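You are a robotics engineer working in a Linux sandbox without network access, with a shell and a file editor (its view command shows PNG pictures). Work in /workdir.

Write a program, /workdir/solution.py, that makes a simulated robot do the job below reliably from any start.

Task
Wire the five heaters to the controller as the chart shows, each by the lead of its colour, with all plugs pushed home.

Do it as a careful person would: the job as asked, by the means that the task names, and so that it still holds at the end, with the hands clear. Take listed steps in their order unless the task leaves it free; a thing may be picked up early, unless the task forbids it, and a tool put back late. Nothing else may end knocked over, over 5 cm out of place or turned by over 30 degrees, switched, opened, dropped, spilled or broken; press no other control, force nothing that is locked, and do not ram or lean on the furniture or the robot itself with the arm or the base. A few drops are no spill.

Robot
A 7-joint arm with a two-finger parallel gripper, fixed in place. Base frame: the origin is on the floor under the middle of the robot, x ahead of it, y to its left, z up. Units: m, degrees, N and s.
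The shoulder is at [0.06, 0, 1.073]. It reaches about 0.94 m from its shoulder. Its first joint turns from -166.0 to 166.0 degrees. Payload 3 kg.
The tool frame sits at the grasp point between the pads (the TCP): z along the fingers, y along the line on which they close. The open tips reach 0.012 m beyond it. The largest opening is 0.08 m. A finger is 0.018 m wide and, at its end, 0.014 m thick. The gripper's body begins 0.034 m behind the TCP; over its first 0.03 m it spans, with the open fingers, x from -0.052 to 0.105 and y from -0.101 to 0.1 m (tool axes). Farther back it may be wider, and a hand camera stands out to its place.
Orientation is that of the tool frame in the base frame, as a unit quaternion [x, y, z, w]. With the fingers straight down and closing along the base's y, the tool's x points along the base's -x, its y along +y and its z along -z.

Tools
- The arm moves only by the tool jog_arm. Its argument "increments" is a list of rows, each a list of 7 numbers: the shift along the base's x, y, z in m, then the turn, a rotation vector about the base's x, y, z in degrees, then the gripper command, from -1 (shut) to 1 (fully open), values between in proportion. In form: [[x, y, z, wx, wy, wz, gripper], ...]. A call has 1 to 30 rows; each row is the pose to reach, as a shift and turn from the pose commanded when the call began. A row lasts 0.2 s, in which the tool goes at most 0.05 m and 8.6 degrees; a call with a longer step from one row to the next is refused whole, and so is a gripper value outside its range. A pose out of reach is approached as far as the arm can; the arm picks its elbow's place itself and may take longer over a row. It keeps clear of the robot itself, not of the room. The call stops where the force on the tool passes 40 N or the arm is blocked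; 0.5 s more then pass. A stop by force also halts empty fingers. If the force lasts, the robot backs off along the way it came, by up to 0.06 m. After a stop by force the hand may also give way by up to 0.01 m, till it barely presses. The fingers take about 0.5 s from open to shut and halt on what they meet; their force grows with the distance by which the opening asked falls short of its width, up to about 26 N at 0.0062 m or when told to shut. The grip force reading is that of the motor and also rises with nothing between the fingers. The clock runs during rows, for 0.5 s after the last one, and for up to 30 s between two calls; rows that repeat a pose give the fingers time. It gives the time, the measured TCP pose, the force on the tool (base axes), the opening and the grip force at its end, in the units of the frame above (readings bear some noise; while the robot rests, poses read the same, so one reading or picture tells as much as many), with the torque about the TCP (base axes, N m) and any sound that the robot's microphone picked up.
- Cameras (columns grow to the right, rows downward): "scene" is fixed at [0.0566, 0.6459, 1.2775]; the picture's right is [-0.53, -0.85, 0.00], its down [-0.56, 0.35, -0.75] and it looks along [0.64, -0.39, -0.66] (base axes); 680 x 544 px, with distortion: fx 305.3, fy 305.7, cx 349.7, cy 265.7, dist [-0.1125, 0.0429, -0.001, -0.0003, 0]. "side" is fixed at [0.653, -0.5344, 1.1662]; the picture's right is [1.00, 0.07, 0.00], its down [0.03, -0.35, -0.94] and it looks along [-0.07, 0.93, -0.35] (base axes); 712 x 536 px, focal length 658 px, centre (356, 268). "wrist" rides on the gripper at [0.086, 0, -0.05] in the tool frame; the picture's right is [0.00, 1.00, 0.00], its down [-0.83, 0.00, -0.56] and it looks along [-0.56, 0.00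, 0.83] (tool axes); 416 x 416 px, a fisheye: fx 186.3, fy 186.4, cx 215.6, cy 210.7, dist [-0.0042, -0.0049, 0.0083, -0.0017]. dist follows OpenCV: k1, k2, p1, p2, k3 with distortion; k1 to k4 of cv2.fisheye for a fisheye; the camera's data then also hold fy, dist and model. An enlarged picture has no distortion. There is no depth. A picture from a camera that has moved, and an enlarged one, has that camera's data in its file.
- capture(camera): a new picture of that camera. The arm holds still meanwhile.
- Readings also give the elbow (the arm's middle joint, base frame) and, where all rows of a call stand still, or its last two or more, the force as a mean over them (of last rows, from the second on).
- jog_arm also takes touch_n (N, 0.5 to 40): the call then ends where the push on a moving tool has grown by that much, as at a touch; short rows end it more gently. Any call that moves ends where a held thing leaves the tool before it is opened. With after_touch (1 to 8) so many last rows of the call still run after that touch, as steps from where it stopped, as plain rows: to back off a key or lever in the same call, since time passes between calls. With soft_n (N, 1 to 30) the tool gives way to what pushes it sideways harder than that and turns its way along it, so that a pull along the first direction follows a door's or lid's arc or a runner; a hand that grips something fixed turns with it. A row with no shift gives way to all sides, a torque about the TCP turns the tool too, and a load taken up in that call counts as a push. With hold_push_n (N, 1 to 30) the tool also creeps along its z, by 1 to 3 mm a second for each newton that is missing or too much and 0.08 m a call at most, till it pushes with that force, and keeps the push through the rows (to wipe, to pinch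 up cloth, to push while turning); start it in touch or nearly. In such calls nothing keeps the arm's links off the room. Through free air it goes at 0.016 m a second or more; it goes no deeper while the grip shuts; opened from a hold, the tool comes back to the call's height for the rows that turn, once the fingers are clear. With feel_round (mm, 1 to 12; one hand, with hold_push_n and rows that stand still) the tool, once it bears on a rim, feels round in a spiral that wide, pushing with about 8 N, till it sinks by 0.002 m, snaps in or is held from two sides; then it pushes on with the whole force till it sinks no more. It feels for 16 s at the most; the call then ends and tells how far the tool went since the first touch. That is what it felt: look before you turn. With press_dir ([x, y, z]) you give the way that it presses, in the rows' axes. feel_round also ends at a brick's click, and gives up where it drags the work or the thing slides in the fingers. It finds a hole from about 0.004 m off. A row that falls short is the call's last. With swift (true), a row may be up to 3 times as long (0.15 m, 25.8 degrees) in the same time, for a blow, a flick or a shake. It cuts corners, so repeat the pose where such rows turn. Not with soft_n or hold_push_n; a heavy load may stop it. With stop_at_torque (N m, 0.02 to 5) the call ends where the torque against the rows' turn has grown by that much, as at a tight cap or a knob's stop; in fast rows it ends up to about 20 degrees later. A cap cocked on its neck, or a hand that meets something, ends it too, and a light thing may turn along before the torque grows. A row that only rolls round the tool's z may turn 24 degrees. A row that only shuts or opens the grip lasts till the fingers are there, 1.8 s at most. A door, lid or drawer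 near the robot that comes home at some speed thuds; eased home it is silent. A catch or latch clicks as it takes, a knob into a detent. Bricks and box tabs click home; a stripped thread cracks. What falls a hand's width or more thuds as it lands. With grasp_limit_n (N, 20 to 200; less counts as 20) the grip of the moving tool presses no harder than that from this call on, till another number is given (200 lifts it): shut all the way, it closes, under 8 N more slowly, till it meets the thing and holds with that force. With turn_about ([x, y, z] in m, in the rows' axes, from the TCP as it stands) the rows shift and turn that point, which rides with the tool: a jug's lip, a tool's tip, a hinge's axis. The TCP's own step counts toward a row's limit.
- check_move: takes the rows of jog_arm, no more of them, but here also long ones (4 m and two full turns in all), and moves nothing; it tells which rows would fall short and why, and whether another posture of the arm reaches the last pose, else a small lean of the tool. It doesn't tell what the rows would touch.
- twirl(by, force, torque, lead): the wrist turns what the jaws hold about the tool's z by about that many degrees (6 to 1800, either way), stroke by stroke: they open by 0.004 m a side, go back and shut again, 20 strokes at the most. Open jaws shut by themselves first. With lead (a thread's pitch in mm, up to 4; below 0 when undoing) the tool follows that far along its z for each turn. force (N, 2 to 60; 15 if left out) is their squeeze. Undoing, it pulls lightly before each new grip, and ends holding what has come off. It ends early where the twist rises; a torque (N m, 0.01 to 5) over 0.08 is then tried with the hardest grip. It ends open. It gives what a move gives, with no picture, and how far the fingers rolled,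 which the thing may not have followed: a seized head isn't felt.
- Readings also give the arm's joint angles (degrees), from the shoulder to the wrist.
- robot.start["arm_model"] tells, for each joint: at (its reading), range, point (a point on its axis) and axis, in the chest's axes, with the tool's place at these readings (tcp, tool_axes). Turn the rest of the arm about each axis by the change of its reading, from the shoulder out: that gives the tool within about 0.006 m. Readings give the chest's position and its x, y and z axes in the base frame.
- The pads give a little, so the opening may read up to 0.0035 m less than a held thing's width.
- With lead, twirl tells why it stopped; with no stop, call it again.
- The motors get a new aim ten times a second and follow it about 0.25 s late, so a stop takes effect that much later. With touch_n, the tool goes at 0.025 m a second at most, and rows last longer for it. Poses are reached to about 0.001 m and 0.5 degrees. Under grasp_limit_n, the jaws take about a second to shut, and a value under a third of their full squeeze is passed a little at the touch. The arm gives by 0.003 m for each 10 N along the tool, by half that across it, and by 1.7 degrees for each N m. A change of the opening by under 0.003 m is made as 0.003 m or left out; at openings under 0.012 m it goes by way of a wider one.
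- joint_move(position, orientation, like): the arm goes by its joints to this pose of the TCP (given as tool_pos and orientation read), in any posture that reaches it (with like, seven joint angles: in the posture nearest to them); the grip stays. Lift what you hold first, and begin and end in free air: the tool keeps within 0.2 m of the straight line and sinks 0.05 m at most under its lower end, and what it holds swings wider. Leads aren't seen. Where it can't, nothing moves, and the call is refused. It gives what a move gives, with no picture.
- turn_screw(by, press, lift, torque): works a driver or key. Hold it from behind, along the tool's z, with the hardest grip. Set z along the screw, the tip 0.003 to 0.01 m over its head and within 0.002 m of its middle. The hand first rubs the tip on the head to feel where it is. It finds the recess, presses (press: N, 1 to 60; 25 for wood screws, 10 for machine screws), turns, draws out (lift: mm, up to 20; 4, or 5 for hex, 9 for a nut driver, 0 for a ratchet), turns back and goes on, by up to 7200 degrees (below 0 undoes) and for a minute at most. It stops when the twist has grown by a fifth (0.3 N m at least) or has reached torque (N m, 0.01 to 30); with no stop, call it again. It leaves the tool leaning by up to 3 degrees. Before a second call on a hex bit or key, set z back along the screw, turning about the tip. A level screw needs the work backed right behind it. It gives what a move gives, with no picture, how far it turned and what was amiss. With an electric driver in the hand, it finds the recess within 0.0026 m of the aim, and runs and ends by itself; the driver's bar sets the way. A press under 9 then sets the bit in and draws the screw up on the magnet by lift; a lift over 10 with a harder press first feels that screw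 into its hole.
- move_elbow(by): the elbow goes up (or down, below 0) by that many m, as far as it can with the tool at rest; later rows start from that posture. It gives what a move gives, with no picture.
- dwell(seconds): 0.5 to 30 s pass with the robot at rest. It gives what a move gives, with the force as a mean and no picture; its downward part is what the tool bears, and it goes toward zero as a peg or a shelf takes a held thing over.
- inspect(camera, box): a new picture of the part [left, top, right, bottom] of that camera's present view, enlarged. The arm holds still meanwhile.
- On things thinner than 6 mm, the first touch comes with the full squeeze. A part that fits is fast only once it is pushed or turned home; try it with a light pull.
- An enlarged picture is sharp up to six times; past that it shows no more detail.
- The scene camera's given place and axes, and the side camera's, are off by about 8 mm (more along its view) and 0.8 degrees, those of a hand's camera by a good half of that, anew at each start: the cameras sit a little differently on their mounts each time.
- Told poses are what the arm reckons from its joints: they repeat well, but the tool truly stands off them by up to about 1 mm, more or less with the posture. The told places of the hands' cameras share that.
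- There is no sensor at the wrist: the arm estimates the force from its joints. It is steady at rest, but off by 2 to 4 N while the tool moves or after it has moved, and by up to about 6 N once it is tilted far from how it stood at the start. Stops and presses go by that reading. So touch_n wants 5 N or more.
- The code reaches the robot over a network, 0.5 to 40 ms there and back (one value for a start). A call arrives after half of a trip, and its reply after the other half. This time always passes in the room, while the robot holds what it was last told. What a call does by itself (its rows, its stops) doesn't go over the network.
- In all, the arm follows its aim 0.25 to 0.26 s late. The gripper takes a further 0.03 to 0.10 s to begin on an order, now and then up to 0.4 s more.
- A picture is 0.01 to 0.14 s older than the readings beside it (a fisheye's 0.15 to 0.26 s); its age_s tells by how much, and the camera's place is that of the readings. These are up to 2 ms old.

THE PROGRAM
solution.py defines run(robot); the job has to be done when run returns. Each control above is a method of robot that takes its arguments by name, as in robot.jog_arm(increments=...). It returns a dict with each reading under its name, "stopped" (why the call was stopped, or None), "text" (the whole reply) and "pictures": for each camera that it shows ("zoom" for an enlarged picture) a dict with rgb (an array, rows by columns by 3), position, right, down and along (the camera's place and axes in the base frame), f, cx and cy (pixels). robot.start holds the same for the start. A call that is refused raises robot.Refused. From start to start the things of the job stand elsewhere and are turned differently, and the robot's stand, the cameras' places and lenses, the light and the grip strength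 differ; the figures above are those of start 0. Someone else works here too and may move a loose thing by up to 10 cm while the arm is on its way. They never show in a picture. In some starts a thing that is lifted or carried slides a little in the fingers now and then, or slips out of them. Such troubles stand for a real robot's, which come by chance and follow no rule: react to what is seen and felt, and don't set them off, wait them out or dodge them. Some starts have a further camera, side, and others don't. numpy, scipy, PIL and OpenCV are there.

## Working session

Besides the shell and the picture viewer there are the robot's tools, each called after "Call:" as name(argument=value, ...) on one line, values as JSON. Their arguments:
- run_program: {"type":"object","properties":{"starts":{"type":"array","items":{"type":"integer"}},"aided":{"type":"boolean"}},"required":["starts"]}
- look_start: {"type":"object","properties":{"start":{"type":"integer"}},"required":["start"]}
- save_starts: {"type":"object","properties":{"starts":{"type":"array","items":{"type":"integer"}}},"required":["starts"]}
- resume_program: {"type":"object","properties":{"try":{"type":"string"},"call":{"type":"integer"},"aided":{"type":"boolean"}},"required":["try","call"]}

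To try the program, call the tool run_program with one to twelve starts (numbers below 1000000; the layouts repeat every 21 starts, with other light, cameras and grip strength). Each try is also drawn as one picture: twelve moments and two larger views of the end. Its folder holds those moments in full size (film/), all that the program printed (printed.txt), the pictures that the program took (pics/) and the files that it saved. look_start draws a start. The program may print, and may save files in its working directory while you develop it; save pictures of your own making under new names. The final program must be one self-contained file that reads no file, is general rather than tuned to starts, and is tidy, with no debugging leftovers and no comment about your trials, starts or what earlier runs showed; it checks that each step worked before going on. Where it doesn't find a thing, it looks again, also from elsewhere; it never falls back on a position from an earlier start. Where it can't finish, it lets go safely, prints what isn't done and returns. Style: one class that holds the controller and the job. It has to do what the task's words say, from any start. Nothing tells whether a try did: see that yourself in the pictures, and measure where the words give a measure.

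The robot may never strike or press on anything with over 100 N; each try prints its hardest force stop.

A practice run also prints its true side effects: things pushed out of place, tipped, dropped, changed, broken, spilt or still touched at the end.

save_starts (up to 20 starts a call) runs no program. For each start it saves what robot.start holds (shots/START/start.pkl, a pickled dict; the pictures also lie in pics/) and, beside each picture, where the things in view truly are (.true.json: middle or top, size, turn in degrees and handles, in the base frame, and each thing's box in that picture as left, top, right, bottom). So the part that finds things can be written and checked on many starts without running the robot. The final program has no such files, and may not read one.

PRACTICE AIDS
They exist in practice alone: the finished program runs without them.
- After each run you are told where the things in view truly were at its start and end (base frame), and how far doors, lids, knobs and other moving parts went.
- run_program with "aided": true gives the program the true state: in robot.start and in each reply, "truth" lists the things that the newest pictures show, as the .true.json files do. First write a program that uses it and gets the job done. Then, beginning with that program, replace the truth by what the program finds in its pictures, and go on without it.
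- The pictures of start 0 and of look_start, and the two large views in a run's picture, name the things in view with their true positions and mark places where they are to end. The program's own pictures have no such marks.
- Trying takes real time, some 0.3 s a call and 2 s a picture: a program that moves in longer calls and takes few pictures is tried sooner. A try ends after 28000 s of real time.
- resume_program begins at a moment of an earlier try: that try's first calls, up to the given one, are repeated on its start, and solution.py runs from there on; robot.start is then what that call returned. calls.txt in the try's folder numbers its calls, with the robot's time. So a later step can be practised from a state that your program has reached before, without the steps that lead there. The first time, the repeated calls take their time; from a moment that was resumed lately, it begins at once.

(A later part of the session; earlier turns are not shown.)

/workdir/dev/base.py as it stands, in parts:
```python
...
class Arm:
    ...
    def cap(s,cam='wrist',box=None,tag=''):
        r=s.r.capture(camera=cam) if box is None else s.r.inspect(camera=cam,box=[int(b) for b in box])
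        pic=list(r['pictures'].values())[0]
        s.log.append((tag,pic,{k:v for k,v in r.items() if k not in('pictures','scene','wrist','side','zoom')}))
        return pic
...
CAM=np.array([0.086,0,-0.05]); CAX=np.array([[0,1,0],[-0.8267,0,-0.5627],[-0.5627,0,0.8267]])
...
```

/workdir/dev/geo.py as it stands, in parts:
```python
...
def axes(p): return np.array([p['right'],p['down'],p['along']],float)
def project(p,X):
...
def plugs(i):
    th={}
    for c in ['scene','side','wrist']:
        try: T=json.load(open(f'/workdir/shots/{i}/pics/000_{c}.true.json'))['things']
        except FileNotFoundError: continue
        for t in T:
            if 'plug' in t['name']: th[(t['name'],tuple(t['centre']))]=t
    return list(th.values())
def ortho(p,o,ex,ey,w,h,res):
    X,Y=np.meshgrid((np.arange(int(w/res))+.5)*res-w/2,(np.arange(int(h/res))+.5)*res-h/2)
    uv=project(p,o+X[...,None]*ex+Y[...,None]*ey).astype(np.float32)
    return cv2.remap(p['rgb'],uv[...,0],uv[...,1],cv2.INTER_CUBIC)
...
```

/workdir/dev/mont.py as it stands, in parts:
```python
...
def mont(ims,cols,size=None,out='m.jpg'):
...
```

Call:
run_program(starts=[0], aided=true)

```text
start 0: the program ran to its end; ended at 54 s after 58 calls; force stops 0; side effects: blue lead a is still touched; picture: runs/004_start0/film.png
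truly, at the start (base frame, m): red lead middle [0.465, 0.365, 0.733]; red plug middle [0.253, 0.568, 0.737], turned -134.0 degrees; red plug middle [0.68, 0.164, 0.737], turned 47.0 degrees; yellow lead middle [0.551, 0.434, 0.733]; yellow plug middle [0.318, 0.611, 0.737], turned -128.0 degrees; yellow plug middle [0.795, 0.272, 0.737], turned 52.0 degrees; blue lead middle [0.554, 0.222, 0.733]; blue plug middle [0.34, 0.424, 0.737], turned 48.0 degrees; blue plug middle [0.768, 0.021, 0.737], turned 49.0 degrees; green lead middle [0.656, 0.336, 0.733]; green plug middle [0.455, 0.547, 0.737], turned 51.0 degrees; green plug middle [0.862, 0.131, 0.737], turned -136.0 degrees; black lead middle [0.585, 0.289, 0.733]; black plug middle [0.371, 0.491, 0.737], turned -134.0 degrees; black plug middle [0.801, 0.09, 0.737], turned 47.0 degrees
truly, at the end (base frame, m): red lead middle [0.44, 0.377, 0.735]; red plug middle [0.361, 0.634, 0.738], turned -46.0 degrees; red plug middle [0.654, 0.192, 0.738], turned -134.0 degrees; yellow lead middle [0.551, 0.434, 0.733]; yellow plug middle [0.316, 0.61, 0.738], turned -141.0 degrees; yellow plug middle [0.794, 0.271, 0.738], turned 62.0 degrees; blue lead middle [0.561, 0.255, 0.738]; blue plug middle [0.506, 0.496, 0.762], turned -3.0 degrees; blue plug middle [0.751, 0.035, 0.738], turned -135.0 degrees; green lead middle [0.656, 0.336, 0.733]; green plug middle [0.455, 0.547, 0.737], turned 51.0 degrees; green plug middle [0.862, 0.131, 0.737], turned -136.0 degrees; black lead middle [0.585, 0.289, 0.733]; black plug middle [0.371, 0.491, 0.737], turned -134.0 degrees; black plug middle [0.801, 0.09, 0.737], turned 47.0 degrees; scrap tray middle [0.106, 0.682, 0.745], turned -45.0 degrees
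ve 9 t 46.5 err [ 0.0411  0.1148 10.6   ] [ 0.  -0.1  0.1] F [-0.3, 0.7, 1.9] gap 0.04 0.3 q [32.0, 35.2, 17.4, 127.2, 53.9, 31.5, 38.7] stopped in row 7: the force on the tool changed by as much as was asked; the commanded pose now lies on the row's line, as far along as the tool got []
clock: 46.5
tool_pos: [0.3445, 0.4201, 0.7451]
orientation: [0.341, 0.891, 0.108, -0.28]
contact_force: [-0.3, 0.7, 1.9]
wrist_torque: [-0.1, 0.05, -0.11]
finger_gap: 0.04
gripper_force: 0.3
joint angles: [32.0, 35.2, 17.4, 127.2, 53.9, 31.5, 38.7]
elbow: [0.2559, 0.151, 1.2859]
joints allow a turn about the tool's z of: [80.0, -330.0]
chest position: [-0.0, -0.0, 1.073]
chest axes: [[1.0, 0.0, 0.0], [0.0, 1.0, 0.0], [0.0, 0.0, 1.0]]
stopped in row 7: the force on the tool changed by as much as was asked; the commanded pose now lies on the row's line, as far along as the tool got
move 1 t 47.2 err [ 0.1  0.1 -0.1] [0. 0. 0.] F [-0.8, 0.9, 0.5] gap 0.04 0.0 q [32.0, 34.9, 17.4, 127.4, 53.8, 31.6, 38.8] None []
move 4 t 49.1 err [0.1 0.1 0. ] [0. 0. 0.] F [-0.9, 1.0, 0.7] gap 0.0139 25.5 q [31.9, 34.8, 17.4, 127.4, 53.8, 31.6, 38.8] None []
move 2 t 50.1 err [ 0.  -0.6  0.4] [0. 0. 0.] F [1.2, 0.2, -0.3] gap 0.0139 26.0 q [31.9, 22.2, 16.8, 131.9, 50.2, 38.6, 46.2] None []
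[{'name': 'blue lead', 'centre': [0.548, 0.229, 0.755], 'corners': [[0.366, 0.401, 0.818], [0.735, 0.052, 0.737], [0.735, 0.052, 0.737], [0.366, 0.401, 0.818]], 'top_z': 0.818}, {'name': 'blue plug', 'centre': [0.341, 0.424, 0.819], 'size': [0.015, 0.015, 0.072], 'yaw': 74.0, 'tilt': 90, 'foot_top_z': [0.811, 0.826]}, {'name': 'blue plug', 'centre': [0.759, 0.028, 0.738], 'size': [0.015, 0.015, 0.072], 'yaw': 63.0, 'tilt': 90, 'foot_top_z': [0.73, 0.745]}]
move 12 t 53.1 err [ 0.3183 -0.6132 -0.3   ] [ 0.2 -0.1 -0.1] F [-0.6, 0.7, 0.5] gap 0.0136 25.7 q [55.2, 45.2, -0.2, 94.2, 136.1, -8.2, 52.1] None []
move 1 t 53.8 err [ 0.2183 -0.1132  1.    ] [ 0.3 -0.2  0.1] F [-0.2, -0.4, 0.0] gap 0.0136 26.1 q [58.7, 48.5, -4.4, 93.2, 137.6, -5.0, 53.0] None []
[{'name': 'blue lead', 'centre': [0.561, 0.255, 0.738], 'corners': [[0.726, 0.059, 0.737], [0.726, 0.059, 0.737], [0.482, 0.472, 0.762], [0.461, 0.442, 0.755]], 'top_z': 0.762}, {'name': 'blue plug', 'centre': [0.506, 0.496, 0.762], 'size': [0.015, 0.015, 0.072], 'yaw': -3.0, 'tilt': 91, 'foot_top_z': [0.754, 0.77]}, {'name': 'blue plug', 'centre': [0.751, 0.035, 0.738], 'size': [0.015, 0.015, 0.072], 'yaw': -135.0, 'tilt': 90, 'foot_top_z': [0.73, 0.746]}]
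```

```bash
cd /workdir; grep -E "^move|^\[" runs/004_start0/printed.txt | cut -c1-520 | head -32;  ls runs/004_start0/pics/*.png | wc -l; python3 - <<'EOF'
import pickle,cv2
from dev.mont import mont
L=pickle.load(open('runs/004_start0/log.pkl','rb'))
mont([cv2.rotate(l[1]['rgb'][...,::-1].copy(),cv2.ROTATE_180) for l in L],5,400,'m.jpg')
EOF
```

```text
move 10 t 2.5 err [-0.2855  0.383  -0.446 ] [ 0.1 -0.1  0. ] F [-1.1, 1.0, -0.1] gap 0.08 0.2 q [41.0, 28.5, 4.6, 121.9, -23.6, 5.0, 22.5] None []
move 5 t 4.1 err [-0.152  -0.098   0.1637] [0.  0.1 0.2] F [-0.6, 1.1, -0.3] gap 0.08 0.0 q [14.9, 34.5, 31.3, 104.4, -17.0, 38.6, -27.2] None []
move 10 t 6.8 err [0.1935 0.7152 0.7989] [ 0.1 -0.  -0. ] F [0.2, 1.2, 0.1] gap 0.08 0.1 q [71.8, 29.8, -18.1, 116.5, -43.2, 18.9, 86.8] None []
move 6 t 8.6 err [ 0.0675 -0.3641  0.192 ] [-0.1  0.2  0. ] F [-0.5, 1.0, 0.7] gap 0.08 0.0 q [35.7, 35.2, 14.6, 93.3, -10.3, 53.1, 8.9] None []
move 9 t 11.7 err [-0.381   1.4638 -0.246 ] [0.1 0.  0.1] F [-0.5, 0.3, -0.8] gap 0.08 0.0 q [-1.1, 38.4, 21.8, 108.1, -2.3, 13.8, -29.1] None []
move 5 t 14.0 err [-0.0475 -0.4172  0.2637] [-0.1 -0.3 -0. ] F [-0.4, 0.3, 0.1] gap 0.08 0.1 q [-2.2, 47.7, 25.5, 79.5, -12.2, 51.9, -57.8] None []
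move 10 t 16.8 err [ 0.198  -0.2041 -0.2011] [ 0.  -0.2 -0.3] F [-0.1, -1.1, -0.6] gap 0.08 0.0 q [42.9, 33.8, -18.3, 118.5, -7.7, 0.4, 28.1] None []
move 6 t 18.6 err [-0.128   0.0167  0.092 ] [-0.   0.1  0.2] F [-0.8, 0.6, 0.4] gap 0.08 0.1 q [16.0, 45.3, 8.0, 75.7, -6.6, 59.6, -20.1] None []
move 6 t 20.6 err [-0.2712  0.0288  0.0402] [-0.1 -0.4 -0.2] F [0.3, -0.5, -0.3] gap 0.08 0.0 q [-22.7, 13.7, 63.1, 134.7, 39.9, -8.0, -52.0] None []
move 12 t 23.6 err [ 0.184  0.068 -0.8  ] [ 0.1 -0.2  0.1] F [0.0, -0.7, 0.2] gap 0.04 0.0 q [14.4, 27.1, 54.0, 123.2, 0.3, 32.7, -72.6] None []
move 4 t 25.0 err [-0.816  0.068 -0.   ] [ 0.1  0.1 -0. ] F [0.2, -0.4, 1.9] gap 0.04 0.0 q [26.6, 43.4, 39.2, 121.0, -9.4, 18.6, -70.9] None []
move 1 t 25.7 err [-0.116  0.168 -0.1  ] [ 0.2 -0.  -0. ] F [0.2, -0.9, 0.4] gap 0.04 0.0 q [28.9, 47.2, 36.4, 119.3, -10.9, 16.2, -71.0] None []
move 9 t 27.8 err [0.284 0.168 9.9  ] [ 0.   0.  -0.1] F [0.7, -0.6, 1.9] gap 0.04 0.1 q [29.9, 49.1, 35.1, 118.4, -11.5, 15.1, -71.1] stopped in row 8: the force on the tool changed by as much as was asked; the commanded pose now lies on the row's line, as far along as the tool got []
move 1 t 28.5 err [-0.3  0.1  0. ] [ 0.1 -0.1  0.1] F [0.2, 0.0, 1.1] gap 0.04 0.1 q [29.8, 48.9, 35.3, 118.5, -11.5, 15.2, -71.0] None []
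move 4 t 30.0 err [-0.3  0.1 -0.1] [ 0.1 -0.1  0.1] F [0.2, 0.0, 1.2] gap 0.0139 25.9 q [29.8, 48.9, 35.3, 118.5, -11.5, 15.2, -71.0] None []
move 2 t 31.0 err [-0.8  0.1 -0.6] [ 0.  -0.   0.1] F [0.4, 1.4, -0.5] gap 0.0139 25.8 q [25.1, 41.5, 41.0, 121.7, -9.3, 20.1, -70.3] None []
[{'name': 'red lead', 'centre': [0.461, 0.37, 0.747], 'corners': [[0.277, 0.545, 0.797], [0.649, 0.193, 0.737], [0.649, 0.193, 0.737], [0.277, 0.545, 0.797]], 'top_z': 0.797}, {'name': 'red plug', 'centre': [0.253, 0.569, 0.797], 'size': [0.015, 0.015, 0.072], 'yaw': -134.0, 'tilt': 90, 'foot_top_z': [0.789, 0.806]}, {'name': 'red plug', 'centre': [0.673, 0.169, 0.738], 'size': [0.015, 0.015, 0.072], 'yaw': 47.0, 'tilt': 90, 'foot_top_z': [0.729, 0.746]}]
move 12 t 34.0 err [-0.1852  0.1903 -0.2   ] [-0.  -0.1  0.3] F [-0.9, 0.2, 0.5] gap 0.0139 26.0 q [70.9, 41.2, -12.5, 112.6, 15.4, 5.0, 2.6] None []
[{'name': 'red lead', 'centre': [0.48, 0.361, 0.743], 'corners': [[0.653, 0.185, 0.737], [0.653, 0.185, 0.737], [0.413, 0.542, 0.79], [0.368, 0.475, 0.764]], 'top_z': 0.79}, {'name': 'red plug', 'centre': [0.436, 0.566, 0.79], 'size': [0.015, 0.015, 0.072], 'yaw': 136.0, 'tilt': 90, 'foot_top_z': [0.782, 0.799]}, {'name': 'red plug', 'centre': [0.677, 0.161, 0.738], 'size': [0.015, 0.015, 0.072], 'yaw': -134.0, 'tilt': 90, 'foot_top_z': [0.728, 0.747]}]
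move 3 t 35.2 err [-0.268  -0.3584 -0.8   ] [-0.1 -0.   0.1] F [0.2, -0.2, -0.6] gap 0.0139 26.0 q [84.2, 40.2, -18.0, 116.5, 15.9, 4.2, 11.6] None []
move 6 t 37.0 err [ 2.032   3.6416 12.    ] [ 1.4 -0.   0. ] F [3.1, 3.0, 18.4] gap 0.0139 25.2 q [80.4, 46.1, -13.9, 113.4, 16.5, -0.5, 11.2] None []
move 4 t 39.1 err [ 2.232   3.6416 11.8   ] [ 1.3 -0.1  0. ] F [0.1, 0.4, 0.4] gap 0.04 0.1 q [80.3, 46.1, -13.9, 113.4, 16.4, -0.5, 11.2] None []
move 3 t 40.3 err [-0.568  -0.3584 -0.7   ] [0.2 0.1 0.1] F [-1.3, 0.3, -0.4] gap 0.04 0.0 q [87.2, 33.8, -21.7, 118.7, 13.8, 8.6, 12.9] None []
[{'name': 'red lead', 'centre': [0.445, 0.376, 0.734], 'corners': [[0.635, 0.206, 0.737], [0.635, 0.206, 0.737], [0.34, 0.571, 0.746], [0.316, 0.515, 0.737]], 'top_z': 0.746}, {'name': 'red plug', 'centre': [0.359, 0.599, 0.745], 'size': [0.015, 0.015, 0.072], 'yaw': 149.0, 'tilt': 89, 'foot_top_z': [0.736, 0.755]}, {'name': 'red plug', 'centre': [0.66, 0.183, 0.738], 'size': [0.015, 0.015, 0.072], 'yaw': 48.0, 'tilt': 90, 'foot_top_z': [0.73, 0.746]}]
move 3 t 43.8 err [ 0.1411  0.2148 -0.2   ] [ 0.1 -0.   0.1] F [-0.1, -0.5, 0.2] gap 0.04 0.2 q [32.2, 28.1, 16.9, 130.0, 52.2, 35.2, 42.5] None []
move 1 t 44.5 err [0.3411 0.5148 0.3   ] [ 0.1 -0.   0.1] F [0.4, 0.7, 0.7] gap 0.04 0.0 q [32.0, 32.8, 17.2, 128.2, 53.4, 32.8, 39.9] None []
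move 9 t 46.5 err [ 0.0411  0.1148 10.6   ] [ 0.  -0.1  0.1] F [-0.3, 0.7, 1.9] gap 0.04 0.3 q [32.0, 35.2, 17.4, 127.2, 53.9, 31.5, 38.7] stopped in row 7: the force on the tool changed by as much as was asked; the commanded pose now lies on the row's line, as far along as the tool got []
move 1 t 47.2 err [ 0.1  0.1 -0.1] [0. 0. 0.] F [-0.8, 0.9, 0.5] gap 0.04 0.0 q [32.0, 34.9, 17.4, 127.4, 53.8, 31.6, 38.8] None []
move 4 t 49.1 err [0.1 0.1 0. ] [0. 0. 0.] F [-0.9, 1.0, 0.7] gap 0.0139 25.5 q [31.9, 34.8, 17.4, 127.4, 53.8, 31.6, 38.8] None []
move 2 t 50.1 err [ 0.  -0.6  0.4] [0. 0. 0.] F [1.2, 0.2, -0.3] gap 0.0139 26.0 q [31.9, 22.2, 16.8, 131.9, 50.2, 38.6, 46.2] None []
[{'name': 'blue lead', 'centre': [0.548, 0.229, 0.755], 'corners': [[0.366, 0.401, 0.818], [0.735, 0.052, 0.737], [0.735, 0.052, 0.737], [0.366, 0.401, 0.818]], 'top_z': 0.818}, {'name': 'blue plug', 'centre': [0.341, 0.424, 0.819], 'size': [0.015, 0.015, 0.072], 'yaw': 74.0, 'tilt': 90, 'foot_top_z': [0.811, 0.826]}, {'name': 'blue plug', 'centre': [0.759, 0.028, 0.738], 'size': [0.015, 0.015, 0.072], 'yaw': 63.0, 'tilt': 90, 'foot_top_z': [0.73, 0.745]}]
move 12 t 53.1 err [ 0.3183 -0.6132 -0.3   ] [ 0.2 -0.1 -0.1] F [-0.6, 0.7, 0.5] gap 0.0136 25.7 q [55.2, 45.2, -0.2, 94.2, 136.1, -8.2, 52.1] None []
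31
```

View /workdir/m.jpg

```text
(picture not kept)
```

View /workdir/runs/004_start0/film.png

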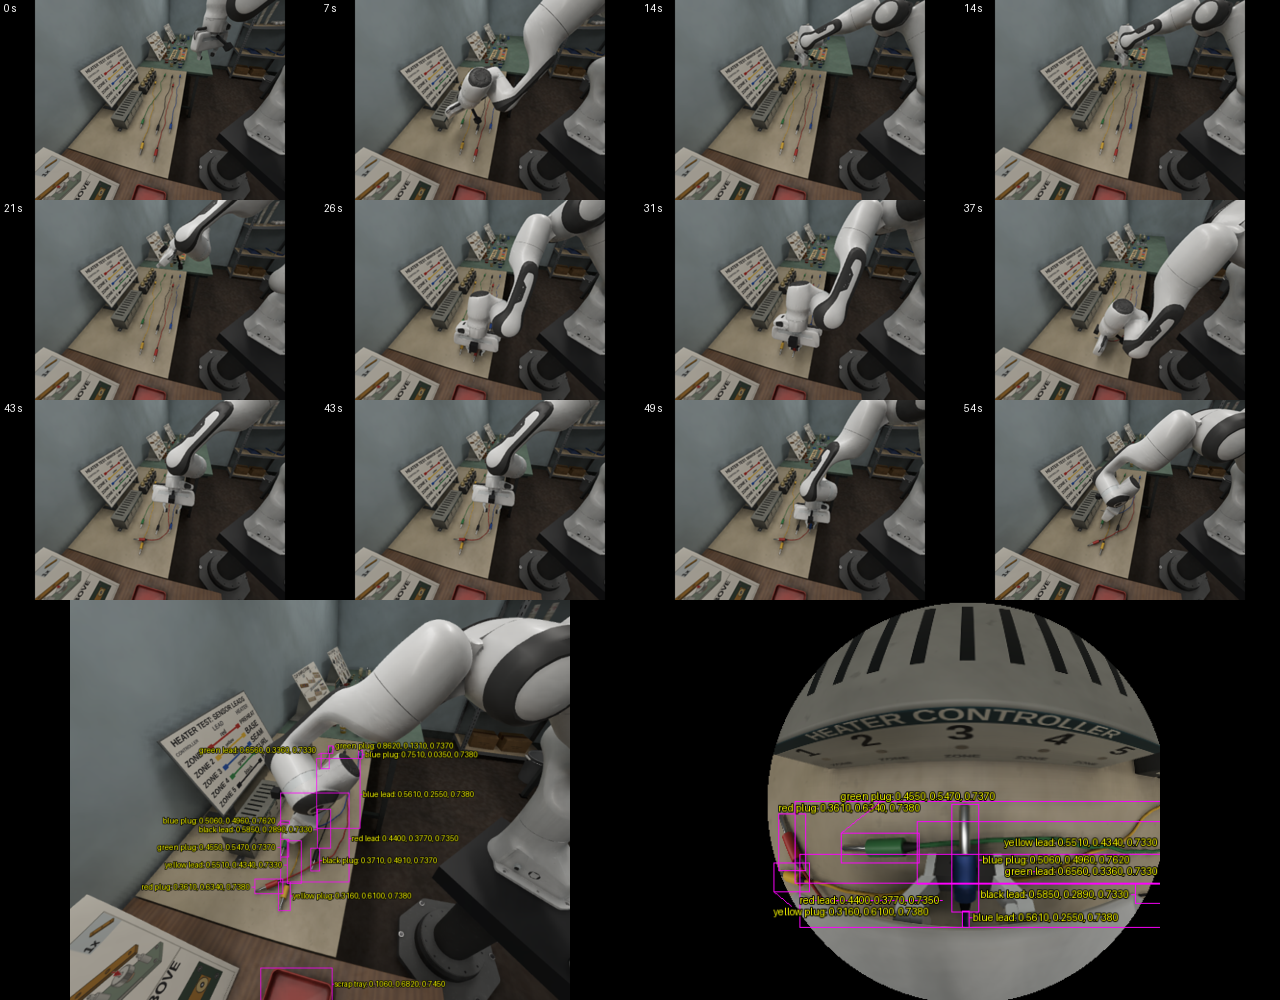

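```bash
cd /workdir; cat > dev/ba1.py <<'EOF'
from dev.geo import *
from dev.mont import mont
from scipy.optimize import least_squares
L=pickle.load(open('runs/004_start0/log.pkl','rb'))
c=np.array([0.564,0.332,0.7295])
views=[(l[1],np.array(l[2]['tool_pos']),Rot.from_quat(l[2]['orientation']).as_matrix()) for l in L[:8]]
for p,t,R in views[:3]: print((p['position']-t)@R, (axes(p)@R).ravel(), p['f'],p['cx'],p['cy'])
obs=[];ims=[]
res=0.00025
for k,(p,t,R) in enumerate(views):
    du,dv,z,sp=((-0.157,0.145,0.033,0.05),(0.172,0.139,0.028,0.055))[k//4]
    for j in range(5):
        o=c+(du+(j-2)*sp)*u0+dv*v0+z*up
        for it in range(2):
            im=ortho(p,o,u0,-up,0.04,0.04,res); g=im.astype(np.float32).mean(2)
            n=int(0.013/res); Y,X=np.mgrid[-n:n+1,-n:n+1]*res*1000; r=np.hypot(X,Y)
            if k<4: T=(r>3.5).astype(np.float32); m=int(0.007/res); T=T[n-m:n+m+1,n-m:n+m+1]
            else: T=((r>3.7)&(r<9.7)).astype(np.float32)
            S=cv2.matchTemplate(g,cv2.GaussianBlur(T,(0,0),1.5),cv2.TM_CCOEFF_NORMED)
            y,x=np.unravel_index(S[1:-1,1:-1].argmax(),S[1:-1,1:-1].shape); y+=1;x+=1
            dx=.5*(S[y,x-1]-S[y,x+1])/(S[y,x-1]-2*S[y,x]+S[y,x+1]); dy=.5*(S[y-1,x]-S[y+1,x])/(S[y-1,x]-2*S[y,x]+S[y+1,x])
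            off=(np.array([x+dx,y+dy])+T.shape[0]/2-80)*res
            o=o+off[0]*u0-off[1]*up
        obs.append((k,k//4*5+j,project(p,o),o,S[y,x])); ims.append(im[...,::-1])
mont(ims,10,None,'m.jpg')
X0=np.array([[o[3] for o in obs if o[1]==j][0] for j in range(10)])
def cam(p,R,x):
    q=dict(p); q['position']=p['position']+R@x[:3]; A=axes(p)@(R@Rot.from_rotvec(x[3:6]).as_matrix()@R.T).T
    q['right'],q['down'],q['along']=A; return q
def f(x,sel):
    X=x[6:].reshape(-1,3)
    return np.concatenate([project(cam(views[k][0],views[k][2],x),X[j])-uv for k,j,uv,_,_ in obs if k in sel]+[x[:3]/0.05,x[3:6]/0.1,(X-X0).ravel()])
for sel in (range(8),range(4),range(4,8)):
    r=least_squares(f,np.r_[np.zeros(6),X0.ravel()],args=(sel,),x_scale=1e-3)
    print(r.x[:3]*1000,np.degrees(r.x[3:6]),np.sqrt(np.mean(r.fun[:-36]**2)))
    if len(sel)==8:
        print(r.fun[:-36].reshape(8,10).round(2))
        X=r.x[6:].reshape(-1,3); print((X-c)@np.array([u0,v0,up]).T*1000); print(X); xs=r.x
pickle.dump(xs,open('dev/cal0.pkl','wb'))
# green plug and yellow plug check
EOF
python3 -m dev.ba1
```

```text
Traceback (most recent call last):
  File "/workdir/dev/ba1.py", line 6, in <module>
    views=[(l[1],np.array(l[2]['tool_pos']),Rot.from_quat(l[2]['orientation']).as_matrix()) for l in L[:8]]
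                          ~~~~^^^^^^^^^^^^
KeyError: 'tool_pos'
```

View /workdir/m.jpg

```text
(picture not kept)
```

```bash
cd /workdir; python3 - <<'EOF'
from dev.geo import *
L=pickle.load(open('runs/004_start0/log.pkl','rb'))
print(L[0][2]); print(list(L[8][2]))
for l in L:
    if 'tool_pos' in l[2]:
        p=l[1];t=np.array(l[2]['tool_pos']);R=Rot.from_quat(l[2]['orientation']).as_matrix()
        print((p['position']-t)@R, (axes(p)@R).ravel())
for i in range(6):
    s=pickle.load(open(f'shots/{i}/start.pkl','rb')); p=s['pictures']['wrist'];t=np.array(s['tool_pos']);R=Rot.from_quat(s['orientation']).as_matrix()
    print((p['position']-t)@R, (axes(p)@R).ravel(),p['cx'],p['cy'],p['dist'])
EOF
```

```text
{'stopped': None, 'text': '1.69 times; it has an f, cx and cy of its own', '1.69 times; it has an f, cx and cy of its own': '', 'truth': [{'name': 'red lead', 'centre': [0.465, 0.365, 0.733], 'corners': [[0.278, 0.545, 0.737], [0.655, 0.188, 0.737], [0.655, 0.188, 0.737], [0.278, 0.545, 0.737]], 'top_z': 0.737}, {'name': 'red plug', 'centre': [0.253, 0.568, 0.737], 'size': [0.015, 0.015, 0.072], 'yaw': -134.0, 'tilt': 90, 'foot_top_z': [0.729, 0.746]}, {'name': 'red plug', 'centre': [0.68, 0.164, 0.737], 'size': [0.015, 0.015, 0.072], 'yaw': 47.0, 'tilt': 90, 'foot_top_z': [0.729, 0.746]}, {'name': 'yellow lead', 'centre': [0.551, 0.434, 0.733], 'corners': [[0.345, 0.59, 0.737], [0.768, 0.293, 0.737], [0.768, 0.293, 0.737], [0.345, 0.59, 0.737]], 'top_z': 0.737}, {'name': 'yellow plug', 'centre': [0.318, 0.611, 0.737], 'size': [0.015, 0.015, 0.072], 'yaw': -128.0, 'tilt': 90, 'foot_top_z': [0.729, 0.746]}, {'name': 'yellow plug', 'centre': [0.795, 0.272, 0.737], 'size': [0.015, 0.015, 0.072], 'yaw': 52.0, 'tilt': 90, 'foot_top_z': [0.729, 0.746]}, {'name': 'blue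 lead', 'centre': [0.554, 0.222, 0.733], 'corners': [[0.365, 0.401, 0.737], [0.743, 0.044, 0.737], [0.743, 0.044, 0.737], [0.365, 0.401, 0.737]], 'top_z': 0.737}, {'name': 'blue plug', 'centre': [0.34, 0.424, 0.737], 'size': [0.015, 0.015, 0.072], 'yaw': 48.0, 'tilt': 90, 'foot_top_z': [0.73, 0.745]}, {'name': 'blue plug', 'centre': [0.768, 0.021, 0.737], 'size': [0.015, 0.015, 0.072], 'yaw': 49.0, 'tilt': 90, 'foot_top_z': [0.73, 0.745]}, {'name': 'green lead', 'centre': [0.656, 0.336, 0.733], 'corners': [[0.482, 0.526, 0.737], [0.838, 0.156, 0.737], [0.838, 0.156, 0.737], [0.482, 0.526, 0.737]], 'top_z': 0.737}, {'name': 'green plug', 'centre': [0.455, 0.547, 0.737], 'size': [0.015, 0.015, 0.072], 'yaw': 51.0, 'tilt': 90, 'foot_top_z': [0.729, 0.746]}, {'name': 'green plug', 'centre': [0.862, 0.131, 0.737], 'size': [0.015, 0.015, 0.072], 'yaw': -136.0, 'tilt': 90, 'foot_top_z': [0.729, 0.746]}, {'name': 'black lead', 'centre': [0.585, 0.289, 0.733], 'corners': [[0.396, 0.468, 0.737], [0.776, 0.113, 0.737], [0.776, 0.113, 0.737], [0.396, 0.468, 0.737]], 'top_z': 0.737}, {'name': 'black plug', 'centre': [0.371, 0.491, 0.737], 'size': [0.015, 0.015, 0.072], 'yaw': -134.0, 'tilt': 90, 'foot_top_z': [0.729, 0.746]}, {'name': 'black plug', 'centre': [0.801, 0.09, 0.737], 'size': [0.015, 0.015, 0.072], 'yaw': 47.0, 'tilt': 90, 'foot_top_z': [0.729, 0.746]}]}
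['stopped', 'text', 'taken', 'truth']
[ 0.0857  0.0008 -0.0499] [-0.0006  1.     -0.0003 -0.8256 -0.0007 -0.5644 -0.5644 -0.0002  0.8256] 215.6 210.7 [-0.0042 -0.0049  0.0083 -0.0017]
[ 0.0855  0.0004 -0.0501] [-0.0011  1.      0.0005 -0.8276 -0.0006 -0.5614 -0.5614 -0.0011  0.8276] 215.6 210.7 [-0.0042 -0.0049  0.0083 -0.0017]
[ 0.0854 -0.     -0.0497] [ 0.0018  1.      0.0013 -0.8264  0.0022 -0.5632 -0.5632 -0.0001  0.8264] 215.6 210.7 [-0.0042 -0.0049  0.0083 -0.0017]
[ 0.086   0.0006 -0.0499] [ 0.      1.     -0.0002 -0.8263 -0.0002 -0.5634 -0.5634  0.0001  0.8263] 215.6 210.7 [-0.0042 -0.0049  0.0083 -0.0017]
[ 0.087  -0.0005 -0.0498] [-0.002   1.      0.0011 -0.8262 -0.001  -0.5635 -0.5635 -0.0021  0.8262] 215.6 210.7 [-0.0042 -0.0049  0.0083 -0.0017]
[ 0.0858  0.0002 -0.05  ] [ 0.0022  1.      0.0002 -0.8285  0.0019 -0.5601 -0.5601  0.0011  0.8285] 215.6 210.7 [-0.0042 -0.0049  0.0083 -0.0017]
```

```bash
cd /workdir; python3 - <<'EOF'
s=open('dev/ba1.py').read()
s=s.replace("views=[(l[1],np.array(l[2]['tool_pos']),Rot.from_quat(l[2]['orientation']).as_matrix()) for l in L[:8]]","from dev.base import CAM,CAX\nviews=[(l[1],l[1]['position']-axes(l[1]).T@CAX@CAM,axes(l[1]).T@CAX) for l in L[:8]]")
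s=s.replace("for p,t,R in views[:3]: print","for p,t,R in views[:0]: print")
open('dev/ba1.py','w').write(s)
s=open('dev/base.py').read()
s=s.replace("s.log.append((tag,pic,{k:v for k,v in r.items() if k not in('pictures','scene','wrist','side','zoom')}))","s.log.append((tag,pic,{**{k:v for k,v in s.last.items() if k not in('pictures','scene','wrist','side','zoom')},'truth':r.get('truth'),'cmd':(s.p,s.R)}))")
open('dev/base.py','w').write(s)
EOF
python3 -m dev.ba1
```

```text
[-22.1136 -17.0421  23.3623] [  1.0693  -2.1599 -11.4145] 4.856643565258166
[[  4.3    1.91   1.74   0.99  -0.42   0.12  -1.94  -0.65  -2.67  -1.51]
 [ -4.67  -5.08  -3.11  -2.99  -1.63  -0.98  -0.35   0.78   0.6    2.26]
 [  0.59   3.11   0.16   2.27   0.21   1.48   0.8    0.61   1.73  -0.29]
 [  0.46  -3.33   2.25  -2.28   2.55  -1.58   1.49  -1.22  -0.61  -1.14]
 [-13.15  -4.75   3.24   2.02   1.36   1.26   0.5    0.38   0.87  -0.69]
 [ 25.13  14.34  -2.49  -3.49  -1.29  -0.89  -0.24   1.48   0.54   3.39]
 [  6.11  -4.76   0.87   2.36   0.6    0.96   0.85  -0.47   1.52  -1.94]
 [-21.49   6.04  -0.59  -2.74  -0.18  -2.2   -1.74  -2.2   -4.98  -2.76]]
[[-240.5904  131.5551   38.4182]
 [-199.5446  138.5727   42.5906]
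 [-158.6599  144.9988   47.0742]
 [-118.4443  150.8855   51.7299]
 [ -79.2843  156.2818   56.3993]
 [  73.3879  149.9179   13.5066]
 [ 123.734   136.9916   35.4204]
 [ 171.4497  144.4896   40.454 ]
 [ 218.4008  151.2095   45.6488]
 [ 264.0227  157.24     50.8189]]
[[0.4869 0.5951 0.7679]
 [0.5209 0.5711 0.7721]
 [0.5543 0.5467 0.7766]
 [0.5869 0.5224 0.7812]
 [0.6184 0.4986 0.7859]
 [0.7219 0.3861 0.743 ]
 [0.7484 0.3414 0.7649]
 [0.7874 0.3129 0.77  ]
 [0.8254 0.2845 0.7751]
 [0.8619 0.2565 0.7803]]
[ 25.8148  -9.7393 -42.2795] [ 0.5433 -0.8601 -5.6948] 1.0524709469696825
[-57.8193 -20.7969  65.769 ] [ -1.4102  -2.6203 -14.0645] 6.243209486830684
```

```bash
cd /workdir; python3 - <<'EOF'
import cv2
im=cv2.imread('m.jpg'); cv2.imwrite('m.jpg',cv2.convertScaleAbs(cv2.resize(im,None,fx=.75,fy=.75,interpolation=cv2.INTER_AREA),alpha=1.8))
EOF
```

```text
(no output)
```

View /workdir/m.jpg

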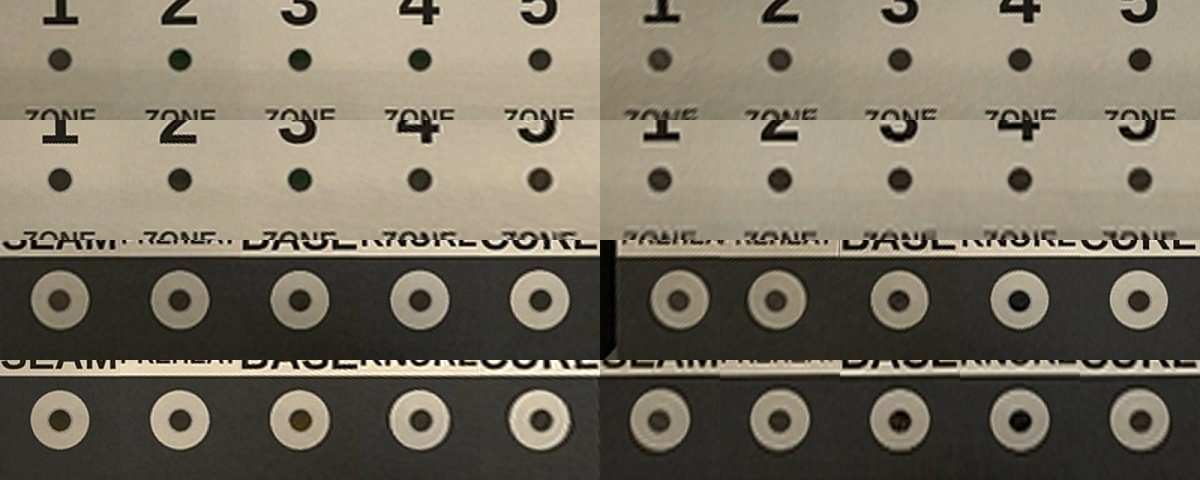

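```bash
cd /workdir; python3 - <<'EOF'
s=open('dev/ba1.py').read()
s=s.replace("for p,t,R in views[:0]: print((p['position']-t)@R, (axes(p)@R).ravel(), p['f'],p['cx'],p['cy'])","for p,t,R in views: print(t,R[:,2],p['f'],p['cx'],p['cy'])")
s=s.replace("mont(ims,10,None,'m.jpg')","print(((np.array([o[3] for o in obs])-c)@np.array([u0,v0,up]).T*1000)[:,[0,2]].reshape(8,10).round(1))")
open('dev/ba1.py','w').write(s)
EOF
python3 -m dev.ba1 | head -16
```

```text
[0.4917 0.4826 0.8658] [ 0.3005  0.2991 -0.9057] 315.1 210.6 193.5
[0.5431 0.4729 0.9001] [ 0.0271  0.1731 -0.9846] 375.3 261.1 210.8
[0.441  0.5266 0.8673] [ 0.4934  0.0868 -0.8654] 383.4 149.4 214.8
[0.5214 0.5107 0.9111] [-0.002  -0.0013 -1.    ] 326.7 209.4 197.3
[0.7203 0.2468 0.861 ] [ 0.3004  0.3005 -0.9053] 313.2 211.8 193.7
[0.7715 0.2358 0.8951] [ 0.0349  0.1707 -0.9847] 376.2 258.5 209.7
[0.6691 0.2887 0.8616] [ 0.4977  0.0851 -0.8632] 382.9 146.6 214.8
[0.7495 0.2743 0.906 ] [-0.     -0.0009 -1.0001] 326.7 209.4 197.3
[[-254.6   34.3 -206.1   34.7 -157.7   35.2 -109.3   35.6  -61.    36.1]
 [-255.6   31.  -205.9   32.  -156.4   32.9 -107.1   33.8  -58.1   34.7]
 [-254.2   32.4 -204.3   32.2 -154.2   32.  -103.7   31.8  -52.9   31.6]
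 [-255.5   27.6 -205.1   28.1 -154.7   28.5 -104.3   28.9  -53.7   29.3]
 [  64.3   30.   119.3   30.2  174.6   30.3  230.1   30.4  285.9   30.5]
 [ 124.6   33.2  124.6   33.2  179.1   33.4  234.    33.5  289.2   33.7]
 [  60.5   29.6  116.4   29.5  172.6   29.5  229.1   29.4  285.9   29.3]
 [  62.3   29.7  118.6   30.3  174.8   31.   230.8   31.6  286.7   32.2]]
```

```bash
cd /workdir; cat > dev/s1.py <<'EOF'
from dev.geo import *
from dev.mont import mont
import time
def rectify(p,pts):
    uv=project(p,pts).astype(np.float32)
    c=(pts-p['position'])@axes(p).T; ang=np.degrees(np.arctan2(np.hypot(c[...,0],c[...,1]),c[...,2]))
    h,w=p['rgb'].shape[:2]
    ok=(uv[...,0]>0)&(uv[...,0]<w-1)&(uv[...,1]>0)&(uv[...,1]<h-1)&(ang<60)
    return cv2.remap(p['rgb'],uv[...,0],uv[...,1],cv2.INTER_LINEAR),ok
def strands(p,z=0.73,res=0.003):
    X,Y=np.meshgrid(np.arange(-0.5,1.2,res),np.arange(-1.1,1.1,res))
    pts=np.dstack([X,Y,0*X+z]); im,ok=rectify(p,pts)
    bg=cv2.medianBlur(im,15).astype(np.float32)
    d=np.log(cv2.GaussianBlur(im,(0,0),0.8)+8.0)-np.log(bg+8)
    lit=ok&(bg.mean(2)>0.5*np.percentile(im.mean(2)[ok],97))
    out=[]
    for ch in range(3):
        o=[k for k in range(3) if k!=ch]
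        m=(d[...,ch]-d[...,o[0]]>0.07)&(d[...,ch]-(d[...,o[1]] if ch==0 else d[...,o[0]])>0.07)&(d[...,o].mean(2)<-0.1)&(d[...,ch]>=d.max(2)-0.01)&lit
        n,lab,st,_=cv2.connectedComponentsWithStats(cv2.dilate(m.astype(np.uint8),np.ones((3,3))))
        for k in range(1,n):
            L=np.hypot(st[k,2],st[k,3])*res
            if L>0.18 and st[k,4]*res*res/L<0.03:
                q=pts[(lab==k)&m][:,:2]; out.append((ch,L,q))
    return out,im
for i in list(range(20))+list(range(21,41)):
    s=pickle.load(open(f'shots/{i}/start.pkl','rb'))
    P=np.array([t['centre'] for t in plugs(i)]).mean(0)
    txt=''
    for cam in ('scene','wrist'):
        o,im=strands(s['pictures'][cam])
        txt+=f' | {cam} '
        for ch,L,q in o:
            e=np.linalg.svd(q-q.mean(0),full_matrices=False)[2][0]; m=q.mean(0)-P[:2]
            txt+=f"{'rgb'[ch]}{L:.2f}({m@u0[:2]:+.2f},{m@v0[:2]:+.2f},{np.degrees(np.arctan2(e[1],e[0]))%180:.0f}) "
    print(i,txt)
EOF
python3 -m dev.s1 | cut -c1-330 | head -24
```

```text
0  | scene r0.63(-0.09,-0.04,137) g0.54(-0.01,+0.07,133) g0.26(+0.14,+0.42,135) b0.66(+0.08,-0.08,137) b0.28(+0.21,+0.48,135)  | wrist r0.63(-0.09,-0.05,136) g0.56(+0.01,+0.06,132) g0.19(-0.04,+0.51,135) b0.65(+0.08,-0.09,136) b0.18(-0.04,+0.63,135) 
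1  | scene r0.66(-0.04,-0.04,136) g0.67(+0.09,+0.10,137) g0.28(+0.20,+0.40,135) b0.69(+0.07,-0.08,131) b0.31(+0.28,+0.46,135) b0.24(-0.09,+0.18,135)  | wrist r0.49(-0.00,-0.03,137) g0.66(+0.04,+0.11,136) g0.32(-0.04,+0.57,134) b0.61(+0.07,-0.08,131) b0.27(+0.01,+0.74,132) 
2  | scene r0.41(+0.49,+0.06,45) r0.26(+0.12,-0.04,144) r0.35(-0.25,-0.08,140) b0.66(+0.11,-0.05,133)  | wrist r0.35(-0.23,-0.11,140) b0.31(-0.06,-0.07,123) 
3  | scene r0.63(-0.06,-0.07,136) g0.63(-0.04,+0.10,135) g0.26(+0.16,+0.41,135) b0.66(+0.03,-0.10,136) b0.29(+0.22,+0.47,136)  | wrist r0.64(-0.06,-0.06,136) g0.64(-0.07,+0.11,135) g0.21(-0.03,+0.53,134) b0.66(+0.02,-0.09,136) b0.22(-0.04,+0.67,133) 
4  | scene r0.52(+0.51,+0.10,45) r0.64(-0.06,-0.05,135) r0.22(+0.29,+0.45,135) g0.64(-0.04,+0.06,141) g0.25(+0.15,+0.36,135) b0.65(+0.12,-0.11,137) b0.27(+0.19,+0.40,135)  | wrist r0.48(+0.50,+0.07,45) r0.33(+0.07,-0.05,135) b0.51(+0.18,-0.10,137) 
5  | scene r0.64(-0.06,-0.02,133) r0.20(+0.30,+0.60,136) g0.43(-0.08,+0.12,135) g0.26(+0.15,+0.39,135) b0.64(+0.08,-0.06,141) b0.28(+0.22,+0.45,135)  | wrist r0.52(-0.01,-0.02,134) b0.45(-0.04,-0.07,144) 
6  | scene r0.64(+0.02,-0.05,135) r0.29(+0.22,+0.40,135) g0.64(-0.03,+0.08,138) b0.66(+0.12,-0.09,136) b0.31(+0.25,+0.14,135) b0.25(+0.14,+0.34,135)  | wrist r0.64(-0.00,-0.04,135) g0.44(-0.18,+0.08,137) b0.64(+0.09,-0.08,136) 
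7  | scene r0.64(-0.03,-0.03,136) r0.31(+0.28,+0.48,135) r0.22(+0.29,+0.55,135) g0.65(+0.10,+0.06,138) g0.27(+0.16,+0.36,135) b0.67(-0.00,-0.08,133) b0.29(+0.22,+0.41,135)  | wrist r0.55(-0.01,-0.04,137) g0.64(+0.05,+0.06,138) b0.59(+0.03,-0.08,133) 
8  | scene r0.42(+0.52,+0.03,44) r0.63(+0.18,+0.07,130) r0.30(-0.19,+0.77,138) g0.19(+0.21,+0.09,135) g0.34(-0.11,+0.06,140) g0.26(-0.06,+0.46,136) b0.66(-0.08,-0.07,131) b0.28(-0.09,+0.55,135)  | wrist r0.24(-0.05,+0.09,128) g0.19(-0.24,+0.05,142) b0.65(-0.05,-0.07,130) b0.20(+0.22,+0.59,139) 
9  | scene r0.50(+0.52,+0.09,45) b0.55(+0.04,-0.10,133)  | wrist r0.63(-0.11,+0.04,146) g0.30(-0.07,+0.09,135) b0.62(-0.05,-0.10,135) 
10  | scene r0.63(-0.01,-0.03,136) g0.63(+0.05,+0.10,134) g0.26(+0.12,+0.45,136) b0.65(+0.01,-0.08,134) b0.29(+0.17,+0.53,136)  | wrist r0.65(+0.01,-0.04,136) g0.57(+0.01,+0.10,134) b0.66(+0.02,-0.09,133) 
11  | scene r0.23(+0.79,+0.01,131) r0.51(+0.46,+0.07,45) r0.65(-0.09,-0.06,134) g0.59(+0.08,+0.06,131) g0.30(-0.15,+0.53,132) b0.67(+0.06,-0.08,136) b0.33(-0.20,+0.66,132)  | wrist r0.64(-0.03,-0.06,135) g0.20(+0.30,+0.05,131) g0.42(-0.06,+0.06,132) g0.31(+0.12,+0.45,135) b0.66(+0.07,-0.08,137) b0.31(-0.15,+0.17,135) b0.34(+0.18
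12  | scene r0.27(+0.51,-0.01,45) r0.65(-0.01,-0.03,136) g0.65(+0.05,+0.13,137) b0.65(+0.05,-0.08,137)  | wrist r0.53(-0.10,-0.05,135) g0.19(-0.22,+0.10,137) g0.21(+0.07,+0.48,137) b0.51(-0.06,-0.10,137) b0.31(+0.18,+0.59,134) 
13  | scene r0.55(+0.44,+0.09,45) r0.65(-0.13,-0.08,135) g0.39(+0.11,+0.04,137) g0.26(-0.16,+0.48,135) b0.66(-0.01,-0.12,136) b0.29(-0.20,+0.58,135)  | wrist r0.47(-0.18,-0.08,135) b0.32(-0.15,-0.13,134) 
14  | scene r0.64(-0.08,-0.07,134) g0.63(+0.09,+0.06,134) b0.66(+0.03,-0.11,137) b0.28(-0.12,+0.16,134)  | wrist r0.65(-0.08,-0.07,134) g0.44(-0.05,+0.07,133) g0.30(+0.16,+0.42,135) b0.68(+0.04,-0.11,137) b0.29(-0.12,+0.16,135) b0.24(+0.18,+0.51,135) 
15  | scene r0.65(-0.10,-0.04,126) r0.31(+0.22,+0.48,136) r0.25(+0.22,+0.56,136) g0.26(+0.32,+0.06,133) g0.38(-0.01,+0.08,128) g0.27(+0.11,+0.36,136) b0.68(+0.09,-0.13,135) b0.31(-0.11,+0.13,135) b0.29(+0.16,+0.41,136)  | wrist r0.19(+0.48,-0.09,43) r0.32(+0.03,-0.05,126) b0.50(+0.14,-0.12,135) 
16  | scene r0.57(-0.07,-0.06,135) r0.31(+0.27,+0.48,136) r0.22(+0.32,+0.56,134) g0.19(+0.02,+0.09,140) g0.26(+0.18,+0.35,136) g0.25(-0.22,+0.06,134) b0.40(+0.12,-0.10,123) b0.21(+0.38,+0.31,165) b0.27(-0.24,-0.02,121) b0.29(+0.22,+0.41,136)  | wrist r0.22(+0.97,-0.14,135) r0.66(-0.01,-0.06,135) g0.25(-0.23,+0.07,132) b0.40(+0.1
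17  | scene r0.27(+0.47,-0.01,45) r0.63(-0.00,-0.04,136) r0.29(+0.20,+0.48,136) g0.48(-0.01,+0.09,131) g0.24(+0.08,+0.35,135) b0.64(+0.04,-0.10,135) b0.25(+0.11,+0.39,136)  | wrist r0.49(+0.08,-0.05,136) b0.53(+0.11,-0.11,135) 
18  | scene r0.62(-0.11,-0.07,142) r0.32(-0.15,+0.85,131) g0.24(+0.27,+0.03,138) g0.26(+0.02,+0.06,116) g0.26(-0.06,+0.50,134) b0.50(+0.11,-0.08,136) b0.25(-0.83,-0.29,121) b0.28(-0.08,+0.60,133)  | wrist r0.64(-0.07,-0.07,141) g0.44(+0.02,+0.06,122) g0.33(+0.15,+0.50,136) b0.53(+0.15,-0.08,137) 
19  | scene r0.50(+0.46,+0.03,45) b0.54(+0.18,-0.09,133)  | wrist r0.58(-0.12,+0.00,141) g0.44(-0.17,+0.03,139) g0.20(-0.09,+0.46,135) b0.65(+0.09,-0.10,133) 
21  | scene r0.25(+0.50,-0.04,44) r0.64(-0.08,-0.06,136) g0.64(+0.08,+0.06,133) g0.24(+0.10,+0.33,135) b0.67(+0.09,-0.10,136) b0.38(-0.03,+0.28,136)  | wrist r0.19(+0.01,-0.05,134) r0.31(-0.27,-0.06,135) b0.43(-0.05,-0.09,137) 
22  | scene r0.25(+0.50,-0.00,45) g0.18(-0.16,+0.57,136) b0.53(+0.10,-0.07,132)  | wrist r0.65(-0.07,-0.05,137) g0.48(-0.06,+0.09,137) g0.30(+0.11,+0.45,136) b0.66(+0.04,-0.09,132) b0.37(+0.17,+0.55,136) b0.27(-0.22,+0.18,135) 
23  | scene r0.28(+0.12,-0.08,141) r0.33(-0.25,-0.11,140) r0.30(+0.23,+0.51,135) g0.18(+0.09,+0.05,140) g0.25(-0.19,+0.04,141) g0.24(+0.10,+0.35,135) b0.64(+0.13,-0.09,133) b0.28(-0.11,+0.14,135) b0.26(+0.13,+0.40,135)  | wrist r0.21(+0.85,+0.03,134) r0.42(+0.49,+0.05,45) r0.27(+0.12,-0.07,142) g0.34(+0.19,+0.07,139) b0.56(+0.18
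24  | scene r0.24(+0.50,-0.03,44) r0.63(-0.06,-0.06,136) r0.27(+0.09,+0.45,135) r0.30(+0.12,+0.51,135) g0.63(-0.03,+0.11,135) g0.24(+0.06,+0.36,135) b0.66(+0.03,-0.09,136) b0.26(+0.07,+0.40,135)  | wrist r0.40(+0.05,-0.06,137) b0.49(+0.10,-0.09,137) 
```

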